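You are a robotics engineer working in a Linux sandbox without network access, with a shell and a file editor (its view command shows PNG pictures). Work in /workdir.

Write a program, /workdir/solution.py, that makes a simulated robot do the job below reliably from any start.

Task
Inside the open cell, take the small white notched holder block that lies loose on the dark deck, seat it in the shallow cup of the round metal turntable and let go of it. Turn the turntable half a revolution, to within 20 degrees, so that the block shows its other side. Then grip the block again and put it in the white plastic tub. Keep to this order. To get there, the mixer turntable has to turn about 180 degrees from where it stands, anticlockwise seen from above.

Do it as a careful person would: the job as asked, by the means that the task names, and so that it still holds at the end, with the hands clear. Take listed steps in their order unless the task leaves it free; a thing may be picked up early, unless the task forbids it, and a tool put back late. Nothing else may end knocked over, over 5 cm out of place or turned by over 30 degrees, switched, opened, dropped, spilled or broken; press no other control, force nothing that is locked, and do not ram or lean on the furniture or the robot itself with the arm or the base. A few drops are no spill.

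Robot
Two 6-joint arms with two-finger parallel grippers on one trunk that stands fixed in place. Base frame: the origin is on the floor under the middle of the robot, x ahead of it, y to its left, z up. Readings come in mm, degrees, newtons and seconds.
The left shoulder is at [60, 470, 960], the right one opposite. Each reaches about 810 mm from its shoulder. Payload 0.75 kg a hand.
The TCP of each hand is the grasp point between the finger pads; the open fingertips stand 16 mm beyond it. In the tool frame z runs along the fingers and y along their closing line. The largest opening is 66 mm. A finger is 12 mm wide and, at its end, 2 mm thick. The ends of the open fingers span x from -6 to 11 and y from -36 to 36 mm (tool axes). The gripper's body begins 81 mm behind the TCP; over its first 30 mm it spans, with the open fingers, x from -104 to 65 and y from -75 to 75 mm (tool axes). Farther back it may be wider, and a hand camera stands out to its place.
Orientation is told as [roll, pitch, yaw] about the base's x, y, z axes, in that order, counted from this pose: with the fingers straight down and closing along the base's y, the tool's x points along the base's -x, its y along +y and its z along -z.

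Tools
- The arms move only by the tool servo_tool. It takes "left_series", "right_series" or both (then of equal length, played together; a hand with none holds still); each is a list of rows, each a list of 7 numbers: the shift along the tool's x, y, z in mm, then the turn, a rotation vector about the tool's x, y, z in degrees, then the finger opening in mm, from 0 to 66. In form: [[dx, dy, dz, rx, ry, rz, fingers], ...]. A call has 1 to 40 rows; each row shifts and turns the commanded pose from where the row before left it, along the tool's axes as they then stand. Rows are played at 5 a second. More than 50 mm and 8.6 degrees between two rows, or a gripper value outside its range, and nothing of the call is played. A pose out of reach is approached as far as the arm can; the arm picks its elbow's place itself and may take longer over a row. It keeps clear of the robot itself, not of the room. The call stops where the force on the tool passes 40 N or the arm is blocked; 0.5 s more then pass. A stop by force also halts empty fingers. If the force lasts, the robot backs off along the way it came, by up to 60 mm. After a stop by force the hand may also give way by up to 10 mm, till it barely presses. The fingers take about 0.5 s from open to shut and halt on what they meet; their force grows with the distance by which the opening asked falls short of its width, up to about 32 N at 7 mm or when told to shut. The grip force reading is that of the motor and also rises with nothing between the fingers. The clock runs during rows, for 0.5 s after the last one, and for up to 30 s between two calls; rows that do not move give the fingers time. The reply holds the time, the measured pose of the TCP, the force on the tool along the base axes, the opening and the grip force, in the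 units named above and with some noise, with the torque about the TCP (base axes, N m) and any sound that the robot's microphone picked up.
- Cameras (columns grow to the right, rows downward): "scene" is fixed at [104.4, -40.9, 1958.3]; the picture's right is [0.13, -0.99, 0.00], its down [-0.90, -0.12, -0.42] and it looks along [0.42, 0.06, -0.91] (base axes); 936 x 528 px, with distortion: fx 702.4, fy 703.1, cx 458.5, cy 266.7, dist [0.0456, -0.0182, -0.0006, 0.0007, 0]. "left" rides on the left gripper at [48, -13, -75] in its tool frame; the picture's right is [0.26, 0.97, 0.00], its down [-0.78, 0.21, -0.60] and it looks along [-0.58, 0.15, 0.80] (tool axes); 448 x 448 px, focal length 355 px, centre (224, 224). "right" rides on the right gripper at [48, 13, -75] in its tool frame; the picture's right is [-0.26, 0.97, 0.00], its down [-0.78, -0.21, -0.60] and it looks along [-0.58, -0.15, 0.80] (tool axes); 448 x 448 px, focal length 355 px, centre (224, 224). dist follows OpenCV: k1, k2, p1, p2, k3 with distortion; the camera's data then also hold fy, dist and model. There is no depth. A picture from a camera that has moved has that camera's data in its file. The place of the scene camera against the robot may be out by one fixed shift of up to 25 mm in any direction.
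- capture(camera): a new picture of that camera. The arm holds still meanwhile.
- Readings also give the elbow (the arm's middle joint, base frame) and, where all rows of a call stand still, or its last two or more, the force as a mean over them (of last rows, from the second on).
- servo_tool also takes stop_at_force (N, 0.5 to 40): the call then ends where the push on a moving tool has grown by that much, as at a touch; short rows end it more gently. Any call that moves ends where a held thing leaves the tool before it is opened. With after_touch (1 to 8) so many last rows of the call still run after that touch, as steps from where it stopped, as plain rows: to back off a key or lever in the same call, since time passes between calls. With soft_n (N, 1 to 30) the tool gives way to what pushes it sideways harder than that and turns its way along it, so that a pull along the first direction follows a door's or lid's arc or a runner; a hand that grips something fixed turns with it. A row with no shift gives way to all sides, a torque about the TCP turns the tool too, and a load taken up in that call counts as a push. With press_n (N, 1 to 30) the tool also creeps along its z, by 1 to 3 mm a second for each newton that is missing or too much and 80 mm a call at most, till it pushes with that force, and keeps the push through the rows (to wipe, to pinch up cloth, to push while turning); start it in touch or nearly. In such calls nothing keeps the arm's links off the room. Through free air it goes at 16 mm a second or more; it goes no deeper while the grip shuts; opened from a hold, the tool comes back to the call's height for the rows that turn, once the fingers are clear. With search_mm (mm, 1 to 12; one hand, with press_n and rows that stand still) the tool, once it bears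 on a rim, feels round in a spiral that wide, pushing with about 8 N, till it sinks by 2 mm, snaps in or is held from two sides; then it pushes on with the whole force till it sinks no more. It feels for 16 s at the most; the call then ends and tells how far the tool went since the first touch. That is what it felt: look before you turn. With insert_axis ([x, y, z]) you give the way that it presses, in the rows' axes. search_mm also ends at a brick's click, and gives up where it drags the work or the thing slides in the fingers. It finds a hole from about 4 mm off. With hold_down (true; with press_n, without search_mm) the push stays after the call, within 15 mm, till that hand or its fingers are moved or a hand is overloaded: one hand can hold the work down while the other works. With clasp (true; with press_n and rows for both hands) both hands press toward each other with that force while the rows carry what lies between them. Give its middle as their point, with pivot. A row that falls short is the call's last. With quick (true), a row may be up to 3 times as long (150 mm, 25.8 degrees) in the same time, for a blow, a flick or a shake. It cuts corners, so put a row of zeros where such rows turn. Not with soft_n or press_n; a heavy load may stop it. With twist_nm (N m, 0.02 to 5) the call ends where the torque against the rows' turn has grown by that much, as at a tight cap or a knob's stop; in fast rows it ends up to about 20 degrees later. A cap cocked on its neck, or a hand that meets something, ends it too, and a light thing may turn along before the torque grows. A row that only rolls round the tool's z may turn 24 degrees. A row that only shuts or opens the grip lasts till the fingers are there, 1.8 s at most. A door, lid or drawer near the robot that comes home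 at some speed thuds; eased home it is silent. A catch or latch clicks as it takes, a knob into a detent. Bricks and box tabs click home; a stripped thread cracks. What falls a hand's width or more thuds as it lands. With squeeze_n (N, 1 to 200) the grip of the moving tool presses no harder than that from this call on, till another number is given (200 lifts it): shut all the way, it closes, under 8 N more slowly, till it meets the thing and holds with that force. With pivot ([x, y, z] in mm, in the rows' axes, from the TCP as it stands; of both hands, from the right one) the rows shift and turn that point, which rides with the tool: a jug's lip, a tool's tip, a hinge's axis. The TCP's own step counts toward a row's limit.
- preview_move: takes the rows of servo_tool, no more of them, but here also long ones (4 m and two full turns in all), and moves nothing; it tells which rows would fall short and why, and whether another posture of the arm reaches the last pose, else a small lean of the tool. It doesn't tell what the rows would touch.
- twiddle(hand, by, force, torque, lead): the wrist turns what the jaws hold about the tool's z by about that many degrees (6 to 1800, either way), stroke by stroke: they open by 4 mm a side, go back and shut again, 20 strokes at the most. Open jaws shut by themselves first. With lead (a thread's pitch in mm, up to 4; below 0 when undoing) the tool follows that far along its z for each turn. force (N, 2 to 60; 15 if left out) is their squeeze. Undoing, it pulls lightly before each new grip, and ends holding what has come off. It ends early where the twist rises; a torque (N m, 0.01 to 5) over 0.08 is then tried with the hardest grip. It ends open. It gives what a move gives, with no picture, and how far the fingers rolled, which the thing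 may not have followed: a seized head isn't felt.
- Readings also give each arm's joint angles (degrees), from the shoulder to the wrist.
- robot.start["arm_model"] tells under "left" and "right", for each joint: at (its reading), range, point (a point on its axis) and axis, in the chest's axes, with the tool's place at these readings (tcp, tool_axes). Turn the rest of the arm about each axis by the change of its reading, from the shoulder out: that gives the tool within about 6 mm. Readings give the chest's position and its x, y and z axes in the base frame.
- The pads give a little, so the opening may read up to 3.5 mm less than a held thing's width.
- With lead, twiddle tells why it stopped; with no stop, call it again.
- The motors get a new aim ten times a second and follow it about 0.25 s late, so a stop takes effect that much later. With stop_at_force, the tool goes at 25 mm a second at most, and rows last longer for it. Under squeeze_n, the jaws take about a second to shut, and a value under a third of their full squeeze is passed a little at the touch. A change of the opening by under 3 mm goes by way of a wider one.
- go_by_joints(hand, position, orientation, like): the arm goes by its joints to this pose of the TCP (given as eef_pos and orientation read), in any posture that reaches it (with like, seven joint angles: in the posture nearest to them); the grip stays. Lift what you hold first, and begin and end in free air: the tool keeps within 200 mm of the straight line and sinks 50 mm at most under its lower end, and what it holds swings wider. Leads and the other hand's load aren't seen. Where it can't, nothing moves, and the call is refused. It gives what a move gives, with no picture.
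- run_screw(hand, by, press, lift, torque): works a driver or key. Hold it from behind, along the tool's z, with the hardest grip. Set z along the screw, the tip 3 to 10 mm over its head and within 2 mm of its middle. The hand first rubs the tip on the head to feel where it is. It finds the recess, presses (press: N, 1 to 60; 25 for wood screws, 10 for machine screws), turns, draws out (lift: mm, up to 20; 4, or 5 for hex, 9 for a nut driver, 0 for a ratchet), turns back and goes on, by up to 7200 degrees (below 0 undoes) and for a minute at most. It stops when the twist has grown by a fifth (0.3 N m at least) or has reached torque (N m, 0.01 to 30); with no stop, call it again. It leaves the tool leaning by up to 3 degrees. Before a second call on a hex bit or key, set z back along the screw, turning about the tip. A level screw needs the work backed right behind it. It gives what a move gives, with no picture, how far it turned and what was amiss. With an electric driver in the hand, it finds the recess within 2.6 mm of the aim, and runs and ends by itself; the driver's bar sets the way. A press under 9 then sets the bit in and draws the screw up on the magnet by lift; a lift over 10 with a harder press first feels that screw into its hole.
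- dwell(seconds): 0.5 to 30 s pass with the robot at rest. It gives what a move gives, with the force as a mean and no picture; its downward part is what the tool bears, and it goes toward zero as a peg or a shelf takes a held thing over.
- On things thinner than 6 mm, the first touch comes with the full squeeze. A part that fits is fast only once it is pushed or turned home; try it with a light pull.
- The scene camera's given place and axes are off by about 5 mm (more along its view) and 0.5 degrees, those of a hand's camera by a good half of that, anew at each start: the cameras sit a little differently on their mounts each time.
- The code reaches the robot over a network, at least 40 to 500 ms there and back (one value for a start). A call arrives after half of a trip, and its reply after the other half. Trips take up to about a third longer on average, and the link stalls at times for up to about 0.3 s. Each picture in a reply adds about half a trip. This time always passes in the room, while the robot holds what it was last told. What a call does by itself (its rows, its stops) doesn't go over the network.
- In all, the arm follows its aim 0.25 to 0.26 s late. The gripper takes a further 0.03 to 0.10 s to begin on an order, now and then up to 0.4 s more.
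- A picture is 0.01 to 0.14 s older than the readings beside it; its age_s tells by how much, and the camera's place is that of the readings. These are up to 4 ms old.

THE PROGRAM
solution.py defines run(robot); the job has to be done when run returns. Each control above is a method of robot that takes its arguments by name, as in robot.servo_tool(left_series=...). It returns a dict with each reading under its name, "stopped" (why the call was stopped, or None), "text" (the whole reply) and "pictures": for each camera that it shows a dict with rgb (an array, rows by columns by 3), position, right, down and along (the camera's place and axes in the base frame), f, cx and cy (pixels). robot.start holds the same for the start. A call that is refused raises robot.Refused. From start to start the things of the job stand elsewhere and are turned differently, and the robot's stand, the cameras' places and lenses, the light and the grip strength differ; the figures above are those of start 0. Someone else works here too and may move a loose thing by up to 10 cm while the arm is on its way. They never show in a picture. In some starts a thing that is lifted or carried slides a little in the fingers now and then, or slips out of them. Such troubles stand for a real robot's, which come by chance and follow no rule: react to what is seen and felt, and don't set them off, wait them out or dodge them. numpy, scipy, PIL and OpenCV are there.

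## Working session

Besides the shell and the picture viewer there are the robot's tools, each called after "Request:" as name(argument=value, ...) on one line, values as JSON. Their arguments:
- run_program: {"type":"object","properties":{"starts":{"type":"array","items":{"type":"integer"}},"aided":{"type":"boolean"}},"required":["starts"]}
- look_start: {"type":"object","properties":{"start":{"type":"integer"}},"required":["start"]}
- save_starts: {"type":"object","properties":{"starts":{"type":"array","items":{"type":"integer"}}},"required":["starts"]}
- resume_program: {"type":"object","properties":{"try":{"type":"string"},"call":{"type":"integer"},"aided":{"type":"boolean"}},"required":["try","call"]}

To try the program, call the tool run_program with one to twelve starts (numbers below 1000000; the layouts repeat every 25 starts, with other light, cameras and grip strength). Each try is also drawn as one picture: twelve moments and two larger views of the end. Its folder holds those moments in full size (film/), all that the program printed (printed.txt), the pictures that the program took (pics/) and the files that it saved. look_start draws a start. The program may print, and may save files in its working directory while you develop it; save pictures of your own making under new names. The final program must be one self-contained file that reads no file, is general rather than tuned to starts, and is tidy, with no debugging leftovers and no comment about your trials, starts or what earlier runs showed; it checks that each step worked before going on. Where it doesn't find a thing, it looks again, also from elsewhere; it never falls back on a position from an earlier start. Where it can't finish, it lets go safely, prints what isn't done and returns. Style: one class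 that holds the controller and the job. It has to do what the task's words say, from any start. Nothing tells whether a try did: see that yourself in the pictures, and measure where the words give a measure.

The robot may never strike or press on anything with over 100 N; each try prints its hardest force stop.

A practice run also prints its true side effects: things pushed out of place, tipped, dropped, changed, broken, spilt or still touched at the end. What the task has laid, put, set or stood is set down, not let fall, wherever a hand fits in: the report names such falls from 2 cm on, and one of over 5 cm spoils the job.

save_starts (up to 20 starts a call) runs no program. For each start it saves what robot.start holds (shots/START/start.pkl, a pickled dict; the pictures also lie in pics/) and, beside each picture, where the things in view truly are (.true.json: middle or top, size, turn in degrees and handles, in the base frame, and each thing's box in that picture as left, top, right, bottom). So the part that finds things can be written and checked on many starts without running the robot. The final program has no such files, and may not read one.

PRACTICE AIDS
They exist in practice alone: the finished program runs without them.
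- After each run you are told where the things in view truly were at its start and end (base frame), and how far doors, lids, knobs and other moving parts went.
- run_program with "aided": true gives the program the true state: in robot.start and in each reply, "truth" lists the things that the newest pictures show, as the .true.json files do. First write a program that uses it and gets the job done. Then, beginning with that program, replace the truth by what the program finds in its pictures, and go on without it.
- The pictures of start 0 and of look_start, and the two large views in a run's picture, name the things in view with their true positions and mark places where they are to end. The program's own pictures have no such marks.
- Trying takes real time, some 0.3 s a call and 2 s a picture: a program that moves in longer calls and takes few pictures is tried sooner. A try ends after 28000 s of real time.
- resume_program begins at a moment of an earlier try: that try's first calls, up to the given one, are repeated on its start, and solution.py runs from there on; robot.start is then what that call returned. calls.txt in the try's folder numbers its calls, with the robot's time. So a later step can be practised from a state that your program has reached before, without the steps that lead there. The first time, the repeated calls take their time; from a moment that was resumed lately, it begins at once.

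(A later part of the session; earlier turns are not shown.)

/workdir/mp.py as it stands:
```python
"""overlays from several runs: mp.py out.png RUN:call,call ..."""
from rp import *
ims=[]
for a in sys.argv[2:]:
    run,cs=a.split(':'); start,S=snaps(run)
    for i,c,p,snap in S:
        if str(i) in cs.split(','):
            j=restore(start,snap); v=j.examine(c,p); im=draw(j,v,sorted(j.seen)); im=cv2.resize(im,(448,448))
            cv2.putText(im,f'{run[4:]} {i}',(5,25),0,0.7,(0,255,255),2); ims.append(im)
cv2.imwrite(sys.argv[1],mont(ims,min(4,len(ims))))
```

View /tmp/a.png

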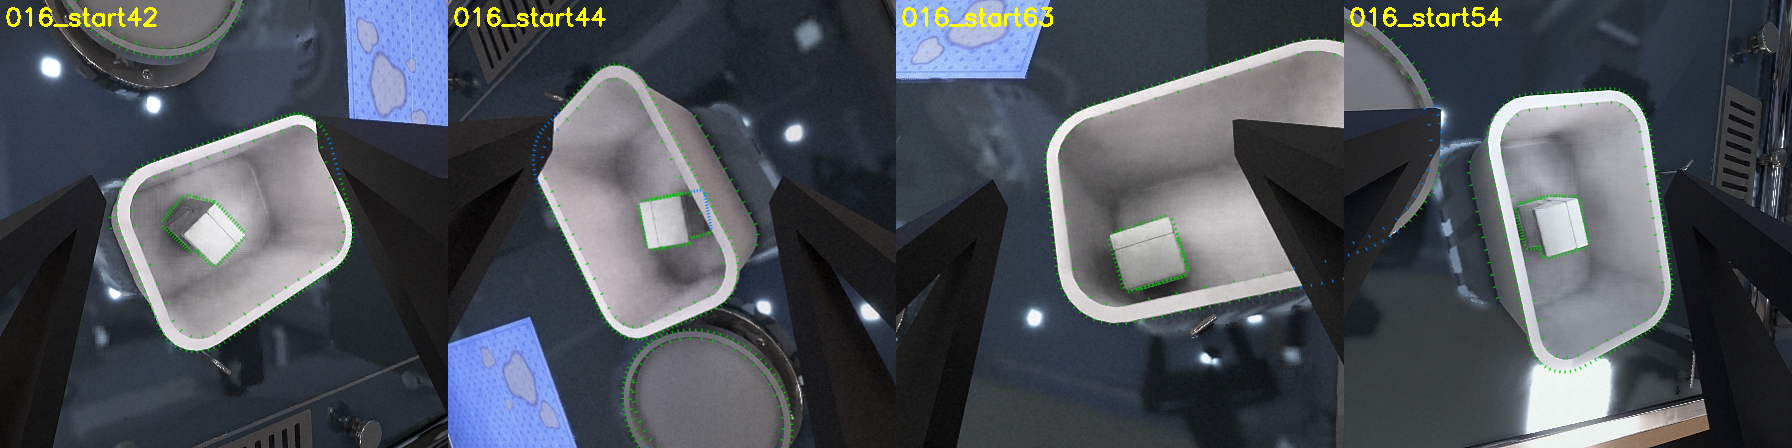

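```bash
cd /workdir && python3 mp.py /tmp/b.png 016_start43:91,93,96,99,104,106,108,110 && echo ok; grep "drive\|look\|STOP" runs/016_start43/log.txt | sed -n '/#88/,/#112/p' | cut -c1-200
```

```text
ok
  300 #88   drive r 22 q [40. 20. 67. 18. 82. 56.] dq [-0.  -0.  -0.3 -0.1  0.2  0.1] d [ 0.5 -0.6  1.3] at [ 398. -103. 1049.] F [-10. -10.  -9.] w 66.1
  300 #89   look right | block 0.99/1.0/4 fingers 0.90/0.8/1 tub 0.95/0.5/4 | block@base [ 470.6 -105.9  914.5] yaw 114 tilt 0 missed []
  304 #90   drive r 22 q [ 42.  35.  50.   1.  88. 109.] dq [-0.   0.2 -0.4 -0.   0.4  0.1] d [ 0.3 -0.4  0.5] at [ 459. -100.  995.] F [-5. -6. -3.] w 66.1
  304 #91   look right | block 0.98/1.0/4 tub 0.83/0.3/4 | block@base [ 470.3 -106.5  914.3] yaw 114 tilt 0 missed []
  309 #92   drive r 7 q [ 42.  37.  55.   2.  81. 108.] dq [-0.   0.3 -0.5  0.1  0.  -0.3] d [1.2 1.2 0.2] at [462. -95. 956.] F [ 0.  1. -0.] w 66.1
  309 #93   look right | tub 0.68/0.1/10 |  missed ['block']
  313 #94   drive r 7 q [ 42.  36.  50.   2.  88. 108.] dq [ 0.   0.2  0.2  0.   0.  -0.1] d [-0.5 -0.3 -2.8] at [ 458. -100.  992.] F [-3. -2. -4.] w 66.1
  316 #95   drive r 22 q [ 46.  26.  59.   7.  77. 102.] dq [-0.1  0.4 -0.1  0.1 -0.1 -0. ] d [ 1.2  0.4 -3.5] at [ 423.  -59. 1045.] F [ 1. -1. -3.] w 66.1
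  316 #96   look right | tub 0.95/0.5/1 |  missed ['block']
  316 #97   look scene | cup 0.98/1.0/0 tub 0.87/0.4/1 |  missed []
  359 #98   drive r 22 q [ 43.  27.  59.   8.  61. 102.] dq [ 0.  -0.1  0.3  0.   0.   0.3] d [-1.1 -0.3 -1.5] at [ 482.  -48. 1052.] F [4. 3. 1.] w 66.1
  359 #99   look right | cup 1.00/0.2/7 tub 0.97/0.5/1 |  missed ['block']
  374 #100   drive r 22 q [ 42.  29.  59.  11.  59. 101.] dq [ 0.1  0.2 -0.3 -0.3 -0.1  0.4] d [ 0.8  1.  -0.1] at [ 487.  -38. 1041.] F [13. 11.  6.] w 66.1
  374 #101   look right | block 0.93/1.0/1 cup 0.96/0.2/0 tub 0.92/0.4/1 | block@base [562.8 -75.7 912.9] yaw 113 tilt 1 missed []
  411 #102   drive r 22 q [ 55. -46. 110.   0. 116.  -0.] dq [ 0.1 -0.1 -0.   0.1 -0.  -0.3] d [-0.4  0.1  0.1] at [ 114. -392. 1144.] F [ 2. -0.  3.] w 66.1
  418 #103   drive l 22 q [50. 26. 58. 40. 38. 81.] dq [ 0.  -0.1 -0.3 -0.4  0.3  0.3] d [-0.5  0.3  1.8] at [ 415.  -81. 1152.] F [ 1. -1.  0.] w 66.1
  418 #104   look left | block 0.95/1.0/0 tub 0.94/1.0/3 | block@base [562.6 -75.5 913. ] yaw 113 tilt 1 missed []
  422 #105   drive l 22 q [44. 34. 59. 33. 39. 89.] dq [ 0.  -0.1 -0.4 -0.4  0.1  0.4] d [ 0.3 -0.2  3.8] at [ 492.  -44. 1050.] F [ 3. -2. -1.] w 66.1
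  422 #106   look left | block 0.98/1.0/0 cup 0.93/0.1/0 tub 0.96/0.5/2 | block@base [562.9 -75.6 912.8] yaw 113 tilt 1 missed []
  430 #107   drive l 22 q [ 36.  30.  75.  45.  36. -59.] dq [ 0.   0.1 -0.1  0.1  0.1 -0.4] d [-0.  -0.3 -1. ] at [518.  33. 991.] F [-4.  2. -3.] w 66.1
  430 #108   look left | block 0.96/1.0/7 tub 0.71/0.6/1 | block@base [562.3 -75.5 913.6] yaw 113 tilt 1 missed []
  435 #109   drive l 7 q [ 39.  41.  62.  41.  35. -54.] dq [-0.1 -0.  -0.  -0.1 -0.  -0. ] d [1.3 1.2 0.7] at [538. -12. 956.] F [ 0.  0. -2.] w 66.1
  435 #110   look left | block 0.92/1.0/1 | block@base [562.2 -75.5 913.7] yaw 113 tilt 1 missed []
  439 #111   drive l 7 q [ 41.  53.  46.  37.  37. -47.] dq [-0.   0.1 -0.2  0.3  0.2 -0.1] d [-0.7 -0.6 -0.3] at [552. -52. 923.] F [-4.  4. -2.] w 66.1
  439 #112   look left | block 0.79/1.0/0 | block@base [562.2 -75.5 913.7] yaw 113 tilt 1 missed []
```

```bash
cd /workdir && wc -l src/*.py && awk 'length>120' src/*.py && cat mk.py && cat src/a_head.py src/b_kin.py
```

```text
  127 src/a_head.py
   43 src/b_kin.py
   82 src/c_shape.py
  363 src/d_see.py
  286 src/e_plan.py
  104 src/f_move.py
  365 src/g_job.py
 1370 total
import glob,sys
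src=''.join(open(f).read() for f in sorted(glob.glob('/workdir/src/*.py')))
open('/workdir/job.py','w').write(src)
open('/workdir/dev.py','w').write(src+open('/workdir/dev_tail.py').read())
if 'dev' in sys.argv: open('/workdir/solution.py','w').write(open('/workdir/dev.py').read())
if 'final' in sys.argv: open('/workdir/solution.py','w').write(src)
"""Seat the holder block on the mixer turntable, turn that by half a revolution, put the block in the tub.

Lengths are in mm and angles in degrees. Poses are 4 x 4 matrices; most functions take stacks of them.
"""
import itertools
from contextlib import contextmanager
from functools import partial
from types import SimpleNamespace

import cv2
import numpy as np
from scipy.spatial import ConvexHull
from scipy.spatial.transform import Rotation


def frame(shift=(0, 0, 0), turn=(0, 0, 0)):
    """Pose from a shift and a rotation vector."""
    shift, turn = np.broadcast_arrays(np.asarray(shift, float), np.asarray(turn, float))
    pose = np.tile(np.eye(4), shift.shape[:-1] + (1, 1))
    pose[..., :3, 3] = shift
    if turn.any():
        turns = Rotation.from_rotvec(np.radians(turn).reshape(-1, 3))
        pose[..., :3, :3] = turns.as_matrix().reshape(shift.shape + (3,))
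    return pose


def spin(axis, angle):
    """Pose turned about one coordinate axis."""
    angle = np.radians(angle)
    i, j = (axis + 1) % 3, (axis + 2) % 3
    pose = np.tile(np.eye(4), np.shape(angle) + (1, 1))
    pose[..., i, i] = pose[..., j, j] = np.cos(angle)
    pose[..., j, i] = np.sin(angle)
    pose[..., i, j] = -pose[..., j, i]
    return pose


def inverse(pose):
    result = np.array(pose)
    result[..., :3, :3] = np.swapaxes(pose[..., :3, :3], -1, -2)
    result[..., :3, 3:] = -result[..., :3, :3] @ pose[..., :3, 3:]
    return result


def carry(pose, points):
    """Points of a frame, given in the frame that its pose is told in."""
    return np.asarray(points, float) @ np.swapaxes(pose[..., :3, :3], -1, -2) + pose[..., None, :3, 3]


def step(start, end):
    """Shift and rotation vector that lead from one pose to another, in the axes of the first."""
    pose = inverse(start) @ end
    turn = Rotation.from_matrix(pose[..., :3, :3].reshape(-1, 3, 3)).as_rotvec()
    return np.concatenate([pose[..., :3, 3], np.degrees(turn).reshape(pose.shape[:-2] + (3,))], -1)


def norm(vectors):
    return np.linalg.norm(vectors, axis=-1)


def unit(vectors):
    return vectors / np.maximum(norm(vectors), 1e-9)[..., None]


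def wrap(angle, period=360):
    return (angle + period / 2) % period - period / 2


class Job:
    """The controller (kinematics, seeing, planning, moving) and the job that it does."""

    class Setback(Exception):
        """An attempt went wrong, and another can be made."""

    class Failed(Exception):
        """A step cannot be done."""

    SIDE = {"left": -1, "right": 1}
    SHOULDER = {"left": np.array([60.0, 470, 960]), "right": np.array([60.0, -470, 960])}
    UPPER_ARM, FOREARM, HAND = (60, 0, 300), 300, 199.7
    JOINT_RANGE = np.array([[-175, -104, 2, -175, -105, -175], [175, 70, 178, 175, 126, 175]])
    LEAST_BENDS = np.array([27, 18])  # of elbow and wrist
    JOINT_DOUBT = np.array([1.3, 0.8, 1.0, 3.0, 2.0, 2.6, 0, 0.7, 0.7, 0, 0.7, 0])  # offsets, and bending under weight
    PARKED = {"left": np.array([15.0, -20, 90, 0, 110, 0]), "right": np.array([55.0, -46, 110, 0, 116, 0])}
    OPEN, AJAR, PINCH = 66, 45, 20
    FORBIDDEN = 100  # a plan that costs this much breaks a hard limit
    DETOUR = 13  # the cost of setting the block down on the deck for a new grasp
    FARTHEST_MOVED = 100  # a loose thing, by someone else

    DECK = 900
    CUP_TILT, CUP_HEIGHT = (-1.8, -13.1, 0), 931.8  # of the cup's floor
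    RIM_OUTER, RIM_MIDDLE, RIM_INNER, RIM_DEPTH = 68.0, 65.6, 63.2, 11.2
    BLOCK = np.array([60.0, 34.7, 31.2])
    BLOCK_POINTS = np.array([(end * x, y, z) for end in (-1, 1) for y in (-17.35, 0, 17.35)
                             for x, z in ((9, -15.6), (30, -15.6), (30, -5.5), (26.5, 15.6), (18.5, 15.6))])
    UPRIGHT, ON_END, ON_SIDE, UPSIDE_DOWN = RESTS = np.eye(4), spin(1, 99.6), spin(0, 90), spin(0, 180)
    TUB = np.array([168.5, 118.5, 84.6])
    TUB_CORNER, TUB_FLANGE, TUB_TAPER, TUB_FLOOR = 30.6, 7.2, 12.1, 4.0
    FINGER = np.array([(-1.3, 0, 16.2), (8.8, 0, 16.2), (8.7, 1.7, 16.2), (-28, 7.4, -58), (21.7, 0, -41),
                       (27, 6.5, -47), (22, 0, -58), (20, 27, -41), (20, 30, -58), (-28, 28, -58)])
    FRONT, POSTS = -251, (-505, 450)  # the cell's opening, from the cup
    HANDLE = (-270, -520, 1265)  # the shut door's handle lies behind, to the right of and above this
    DOOR_SLOPE = 0.17  # the open door leads away from the left post
    HOLE, HOLE_RADIUS, RING_RADIUS = (-1.5, 218), 90, 128  # the waste hole, from the cup

    def __init__(self, robot):
        self.robot = robot
        self.random = np.random.default_rng(0)
        self.read, self.width = {}, {}
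        self.take_readings(robot.start)
        self.extra_lag = {hand: np.zeros((2, 6)) for hand in self.SIDE}
        self.command, self.mount = {}, {}
        for hand, joints in self.read.items():
            self.command[hand] = self.links(hand, joints - self.lag(hand, joints, 0))[2]
            self.mount[hand] = inverse(self.links(hand, joints)[2]) @ self.camera_pose(robot.start["pictures"][hand])
        self.adrift = set()  # hands whose commanded pose is only roughly known
        self.opening = dict.fromkeys(self.SIDE, self.OPEN)
        self.finger_fits = dict.fromkeys(self.SIDE, 0)
        self.read_at_picture = {}
        self.seen = set()
        self.missed_at = {}
        self.hand = "left"  # the one at work
        self.holder = None  # the one that holds the block
        self.way_out = None  # where the hand goes back to from a narrow place
        self.turned = 0  # the turntable, so far
        self.start_filter()

    # ---------------------------------------------------------------- kinematics

    def links(self, hand, joints):
        """Poses of upper arm, forearm and tool."""
        q, side = np.moveaxis(np.asarray(joints, float), -1, 0), self.SIDE[hand]
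        upper = frame(self.SHOULDER[hand]) @ spin(2, side * q[0]) @ spin(1, q[1])
        fore = upper @ frame(self.UPPER_ARM) @ spin(1, q[2]) @ spin(2, side * q[3])
        wrist = fore @ frame((0, 0, self.FOREARM)) @ spin(1, q[4]) @ spin(2, side * q[5])
        return upper, fore, wrist @ frame((0, 0, self.HAND))

    def joints_for(self, hand, tool):
        """Elbow-up joint angles for a tool pose, and by how much the pose is out of reach."""
        side, upper = self.SIDE[hand], norm(self.UPPER_ARM)
        wrist = tool[..., :3, 3] - self.HAND * tool[..., :3, 2] - self.SHOULDER[hand]
        span = norm(wrist)
        heading = np.degrees(np.arctan2(wrist[..., 1], wrist[..., 0]))
        bend = np.arccos(np.clip((span**2 - upper**2 - self.FOREARM**2) / (2 * upper * self.FOREARM), -1, 1))
        lean = np.arctan2(norm(wrist[..., :2]), wrist[..., 2])
        lean = lean - np.arctan2(self.FOREARM * np.sin(bend), upper + self.FOREARM * np.cos(bend))
        crank = np.arctan2(self.UPPER_ARM[0], self.UPPER_ARM[2])
        rest = inverse(spin(2, heading) @ spin(1, np.degrees(lean + bend))) @ tool
        angles = [np.radians(side * heading), lean - crank, bend + crank,
                  side * np.arctan2(rest[..., 1, 2], rest[..., 0, 2]),
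                  np.arccos(np.clip(rest[..., 2, 2], -1, 1)),
                  side * np.arctan2(rest[..., 2, 1], -rest[..., 2, 0])]
        return np.degrees(np.stack(angles, -1)), np.maximum(span - upper - self.FOREARM, 0)

    @staticmethod
    def gravity_load(joints):
        """Rough share of the weight that each joint bears."""
        q = np.radians(np.moveaxis(joints, -1, 0))
        upper, fore, hand, none = np.sin(q[1] + 0.2), np.sin(q[1] + q[2]), np.sin(q[1] + q[2] + q[4]), 0 * q[0]
        return np.stack([none, 0.55 * upper + 0.35 * fore + 0.1 * hand, 0.8 * fore + 0.2 * hand, none, hand, none], -1)

    def joint_error(self, hand, joints, state=None):
        """What the true joint angles differ by from the motors' readings."""
        error = (self.state if state is None else state)[..., self.slot[hand]]
        return error[..., :6] + error[..., 6:] * self.gravity_load(joints)

    def joints(self, hand):
        """Best estimate of the true joint angles."""
        return self.read[hand] + self.joint_error(hand, self.read[hand])
```

```bash
cd /workdir && cat src/g_job.py
```

```text
    # ---------------------------------------------------------------- the job

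    def sees(self, camera, name, tumbled=False):
        view = self.look(camera)
        return name in view.found or self.search(view, name, tumbled)

    def view_from_near(self, place, distance):
        tool = self.plan_view(self.hand, place, distance)
        try:
            if tool is not None:
                self.travel(self.joints_for(self.hand, tool)[0])
        except self.Setback as setback:
            self.recover(setback)

    def locate(self, name, tumbled=False):
        """See a thing with the hand's camera where it is believed to be. Whatever a search finds is seen again."""
        lanes = itertools.cycle((60, -130, 250, 60, -300, 420))
        for attempt in range(14):
            if self.holder and attempt == 4:  # the block hides much of the view
                self.set_down()
            if name in self.seen or (name in self.anchor and attempt % 3 == 0):
                place = self.pose(name)[:3, 3] + (0, 0, self.TUB[2] * 0.7 * (name == "tub"))
                place += min(attempt, 3) * self.random.uniform(-12, 12, 3)
                self.view_from_near(place, 330 if name == "tub" or name not in self.seen else 240)
                view = self.look(self.hand)
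                if name in view.found:
                    return
                if name in self.seen and attempt > 1:  # the arm may be less well known than it seems
                    self.loosen(self.hand, self.JOINT_DOUBT)
                self.seen.discard(name)
                if self.search(view, name, tumbled):
                    continue
            if attempt % 3 or not self.sees("scene", name, tumbled):
                self.view_from_near((self.random.uniform(470, 580), next(lanes), self.DECK), 380)
                self.sees(self.hand, name, tumbled)
        raise self.Failed(f"the {name} was not found")

    def survey(self):
        for camera in ("left", "scene"):
            view = self.examine(camera, self.robot.start["pictures"][camera])
            for name in ("cup", "block", "tub"):
                if name not in self.seen and (name == "cup" or "cup" in self.seen):
                    self.search(view, name)
        if self.pose("right")[1, 3] > -300:  # it is in the left arm's way
            self.hand = "right"
            self.use("left")
        for name in ("cup", "tub"):
            self.locate(name)

    def is_missing(self, view, name):
        """Whether a thing fails to show. That no longer counts at a place where it was missed and found again."""
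        if name not in self.seen - view.found or not self.in_sight(view, name):
            return False
        place, before = self.pose(name)[:3, 3], self.missed_at.get(name)
        self.missed_at[name] = place
        return before is None or norm(place - before) > 6

    def approach(self, name, goal, stages, replan):
        """Lead the hand down to a thing, correcting by sight; goal(share) is the pose at a share of the way up."""
        replan()
        for share in stages:
            for _ in range(5):
                if share == 1:
                    self.travel(self.joints_for(self.hand, goal(1))[0])
                else:
                    self.way_out = goal(1)
                    self.slide(goal(share))
                view = self.look(self.hand)
                if (share == 1 or name != "cup") and self.is_missing(view, name):
                    self.seen -= {name} & {"tub"}
                    raise self.Setback(f"the {name} is not where it was")
                if share == 1:
                    replan()
                miss = step(self.pose(self.hand), goal(share))
                if norm(miss[:3]) < 2.5 + 4 * share and norm(miss[3:]) < 3:
                    break
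                if share < 1 and (norm(miss[:3]) > 18 or norm(miss[3:]) > 7):
                    raise self.Setback(f"the way to the {name} has changed")
            else:
                if norm(miss[:3]) > 5 + 4 * share:
                    raise self.Setback(f"the hand does not settle at the {name}")

    def withdraw(self):
        """Leave a narrow place the way the hand came in."""
        goal, self.way_out = self.way_out, None
        if goal is not None:
            if norm((inverse(self.pose("tub")) @ self.pose(self.hand))[:2, 3]) < 180:  # the hand may have brushed it
                self.loosen("tub", (2.5, 2.5, 0, 0, 0, 1.5))
            self.slide(goal)

    def refine(self, plan, planner):
        """Adapt a plan to what has been seen since; make a new one if it no longer suits."""
        plan.choice, cost = planner(plan.choice)
        if cost > min(plan.cost + 15, self.FORBIDDEN):
            plan.choice, cost = min((plan.choice, cost), planner(None), key=lambda result: result[1])
            plan.cost = cost
        if cost >= self.FORBIDDEN:
            raise self.Setback("the plan no longer suits")

    def pick(self, plan):
        hand, ground = self.hand, self.anchor["block"][0]

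        def goal(share):
            tool = self.pose("block") @ self.grasp(plan.choice[:6], self.local_pose("block"))[0]
            return self.backed_off(tool, self.up(ground), plan.choice[5], 70 * share)

        self.grip(self.OPEN)
        self.approach("block", goal, (1, 0.45, 0), lambda: self.refine(plan, partial(self.plan_transfer, plan)))
        self.grip(0)
        if not self.BLOCK[2] - 4 < self.width[hand] < self.BLOCK[1] + 3:
            raise self.Setback("the fingers have not closed on the block")
        self.holder, plan.choice = hand, plan.choice[6:]
        load = self.squared(inverse(self.pose(hand)) @ self.pose("block"))
        self.attach("block", hand, load, (2.5, 0.5, 2.5, 2, 5, 2))
        self.look(hand)
        self.withdraw()

    @staticmethod
    def aligned(pose, direction, wanted):
        """A pose turned about its own middle by the least turn that brings one direction onto another."""
        axis = np.cross(direction, wanted)
        turn = frame(turn=unit(axis) * np.degrees(np.arctan2(norm(axis), direction @ wanted)))
        return frame(pose[:3, 3]) @ turn @ frame(-pose[:3, 3]) @ pose

    def squared(self, load):
        """A pose of the block in the hand as the shut jaws leave it: in their middle and square to them."""
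        across = load[:3, abs(load[1, :3]).argmax()]
        return frame((0, -load[1, 3], 0)) @ self.aligned(load, across * np.sign(across[1]), np.eye(3)[1])

    def settled(self, block, ground):
        """The pose in which the block comes to rest on a ground."""
        block = self.aligned(block, block[:3, :3] @ self.nearest_rest(block)[2, :3], np.eye(3)[2])
        block[2, 3] = {"base": self.DECK, "cup": 0, "tub": self.TUB_FLOOR}[ground] + self.height(block)
        return block

    def put(self, plan):
        def goal(share):
            return self.put_poses(plan, plan.choice, self.local_pose("block"), share)[0]

        self.look(self.hand)
        self.approach(plan.ground, goal, (1, 0.3), lambda: self.refine(plan, partial(self.plan_put, plan)))
        self.slide(goal(0), 4, free=False)
        self.release(plan.ground)

    def release(self, ground):
        block = self.settled(inverse(self.pose(ground)) @ self.pose("block"), ground)
        self.grip(self.AJAR)
        self.holder = None
        self.attach("block", ground, block, (4, 4, 0.5, 0.4, 0.4, 5))
        self.withdraw()
        self.grip(self.OPEN)

    def hands_for(self, *names):
        """The hands that may reach all these things."""
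        return [hand for hand, shoulder in self.SHOULDER.items()
                if all(norm(self.pose(name)[:3, 3] - shoulder) < 860 for name in names)]

    def cheapest(self, plans):
        """The best of the plans that keep within the hard limits, or None."""
        return min((plan for plan in plans if plan.cost < self.FORBIDDEN), key=lambda plan: plan.cost, default=None)

    def plan_carry(self, goal, last_plan):
        """The best way to take the block to a goal: directly, or by way of the deck for a new grasp.

        That grasp may be the other hand's. A block that has tumbled is righted for the cup by way of its end.
        """
        draft = last_plan and last_plan.onward
        direct = self.cheapest(self.new_plan(hand, goal, draft=draft) for hand in self.hands_for("block", goal))
        if direct and (direct.cost < self.DETOUR or (last_plan and last_plan.ground == "base")):
            return direct
        lying = self.nearest_rest(self.local_pose("block"))
        for rest in [self.ON_END, lying] if goal == "cup" and lying[2, 2] < 0.5 else [lying]:
            onward = self.cheapest(self.new_plan(hand, goal, lying=rest) for hand in self.hands_for(goal))
            if direct and not (onward and onward.cost + self.DETOUR < direct.cost):
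                break
            for hand in sorted(self.hands_for("block"), key=lambda hand: hand != self.hand):
                detour = self.new_plan(hand, "base", rest, onward)
                if detour.cost < (direct.cost if direct else self.FORBIDDEN):
                    return detour
        if not direct:
            raise self.Setback(f"no hand can take the block to the {goal}")
        return direct

    def plan_set_down(self):
        """A plan to put the held block on the deck, upright if that can be done."""
        for rest in self.RESTS:
            plan = self.new_plan(self.hand, "base", rest)
            if plan.cost < self.FORBIDDEN:
                return plan
        raise self.Setback("there is no way to set the block down")

    def use(self, hand):
        """Park the working hand and take the other one to work."""
        if hand != self.hand:
            self.park()
            self.hand = hand

    def park(self):
        for _ in range(3):
            try:
                self.travel(self.PARKED[self.hand])
                return
            except self.Setback as setback:
                self.recover(setback)

    def lies_in(self, goal):
        """Whether the block is believed to stand in the cup or to lie in the tub."""
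        block = inverse(self.pose(goal)) @ self.pose("block")
        if goal == "cup":
            return self.anchor["block"][0] == "cup" and norm(block[:2, 3]) < 28 and block[2, 2] > 0.98
        return self.anchor["block"][0] == "tub" and (abs(block[:2, 3]) < self.TUB[:2] / 2).all()

    def nowhere_but_in_tub(self):
        """White on white is hard to see. So check, with the arm out of the way, that the block shows nowhere else."""
        self.park()
        self.seen.discard("block")
        return not self.sees("scene", "block", tumbled=True) or self.lies_in("tub")

    def has_landed_in_tub(self):
        view = self.look(self.hand)
        if not {"block", "tub"} <= view.found:
            self.view_from_near(self.pose("block")[:3, 3], 280)
            view = self.look(self.hand)
        if "tub" not in view.found:
            self.locate("tub")
        elif "block" in view.found or self.search(view, "block", tumbled=True):
            return self.lies_in("tub")
        return self.nowhere_but_in_tub()

    def back_out(self):
        """Open fingers that hold no block, and leave any narrow place."""
        if not self.holder and self.opening[self.hand] == 0:
            self.grip(self.AJAR)
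        try:
            self.withdraw()
        except self.Setback as setback:
            print(f"While backing out: {setback}.")

    def recover(self, setback):
        print(f"Trying again: {setback}.")
        self.back_out()

    def deliver(self, goal):
        """Take the block to the cup or the tub, and begin anew after each setback."""
        plan, tumbled = None, False
        for _ in range(16):
            try:
                if goal not in self.seen or (self.holder and plan.ground == goal and plan.cost < self.FORBIDDEN):
                    self.locate(goal)
                if not self.holder:
                    self.grip(self.OPEN)
                    self.locate("block", tumbled)
                    if self.lies_in(goal):
                        if goal == "cup" or self.nowhere_but_in_tub():
                            return
                        continue
                    plan = self.plan_carry(goal, plan)
                    if plan.hand != self.hand:
                        self.use(plan.hand)
                        self.locate(goal)
                        self.locate("block", tumbled)
                    tumbled = True
                    self.pick(plan)
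                elif plan.ground != goal or plan.cost >= self.FORBIDDEN:
                    plan = self.plan_set_down()
                self.put(plan)
                if plan.ground == "tub" and self.has_landed_in_tub():
                    return
            except self.Setback as setback:
                self.recover(setback)
        raise self.Failed(f"the block did not get into the {goal}")

    def stroke(self, angle):
        """Pinch the turntable's rim and lead it round by up to this angle."""
        hand = self.hand
        plan = SimpleNamespace()
        plan.choice, plan.cost = self.plan_stroke(angle)
        if plan.cost >= self.FORBIDDEN:
            raise self.Setback("no grip on the rim is in reach")

        def goal(share):
            return frame(45 * share * self.up("cup")) @ self.stroke_poses(plan.choice, angle)[0][0]

        self.grip(self.PINCH)
        self.approach("cup", goal, (1, 0.35, 0), lambda: self.refine(plan, partial(self.plan_stroke, angle)))
        self.grip(0)
        before = self.pose(hand)
        try:
            if not 0.7 < self.width[hand] < 11:
                raise self.Setback("the fingers have not closed on the rim")
            self.drive(self.joints_for(hand, self.stroke_poses(plan.choice, angle)[0])[0], 6, free=False)
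        finally:
            led = before[:3, :3] @ step(before, self.pose(hand))[3:] @ self.up("cup")
            self.turned += led
            self.attach("block", "cup", spin(2, led) @ self.local_pose("block"), (4, 4, 0.5, 0.4, 0.4, 10))
            self.way_out = frame(45 * self.up("cup")) @ self.pose(hand)
            self.grip(self.PINCH)
        self.withdraw()

    def block_yaw(self):
        block = self.local_pose("block")
        return np.degrees(np.arctan2(block[1, 0], block[0, 0]))

    def turn_table(self):
        """Turn in strokes of about a quarter turn, so that the block's angle tells how far each one has gone."""
        for _ in range(10):
            before, yaw = self.turned, self.block_yaw()
            if abs(180 - before) < 7:
                return
            try:
                self.use("left")
                self.stroke((180 - before) / np.ceil(abs(180 - before) / 100))
            except self.Setback as setback:
                self.recover(setback)
            self.grip(self.OPEN)
            self.locate("block", tumbled=True)
            if self.lies_in("cup"):
                half = (self.turned - before) / 2
                self.turned = before + half + wrap(self.block_yaw() - yaw - half, 180)
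            else:
                self.deliver("cup")
            print(f"The turntable has turned by {self.turned:.0f} degrees.")
        if abs(180 - self.turned) > 18:
            raise self.Failed(f"the turntable has turned by {self.turned:.0f} degrees")

    def set_down(self):
        """Put the held block on the deck, or else on whatever lies below it."""
        try:
            self.put(self.plan_set_down())
        except self.Setback:
            if self.holder:
                self.way_out = self.pose(self.hand)
                drops = frame(np.outer(np.arange(0, 400, 2), (0, 0, -1))) @ self.way_out
                joints = self.joints_for(self.hand, drops)[0]
                touches = self.clearance(self.hand, joints, self.AJAR, self.local_pose("block")) < -3
                self.slide(drops[touches.argmax()], free=False)
                self.release("base")

    def clear_hands(self):
        """Leave the hands empty and out of the cell."""
        try:
            self.back_out()
            if self.holder:
                self.set_down()
            self.grip(self.OPEN)
            self.park()
        except (self.Setback, self.robot.Refused) as trouble:
            print(f"The hand could not be cleared: {trouble}.")

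    def run(self):
        steps = [("find the turntable and the tub", self.survey),
                 ("seat the block in the cup", partial(self.deliver, "cup")),
                 ("turn the turntable by half a revolution", self.turn_table),
                 ("put the block in the tub", partial(self.deliver, "tub"))]
        try:
            while steps:
                steps[0][1]()
                print(f"Done: {steps.pop(0)[0]}.")
        except (self.Failed, self.Setback, self.robot.Refused) as trouble:
            print(f"Stopped: {trouble}. Not done: {'; '.join(name for name, _ in steps)}.")
        self.clear_hands()


def run(robot):
    Job(robot).run()
```

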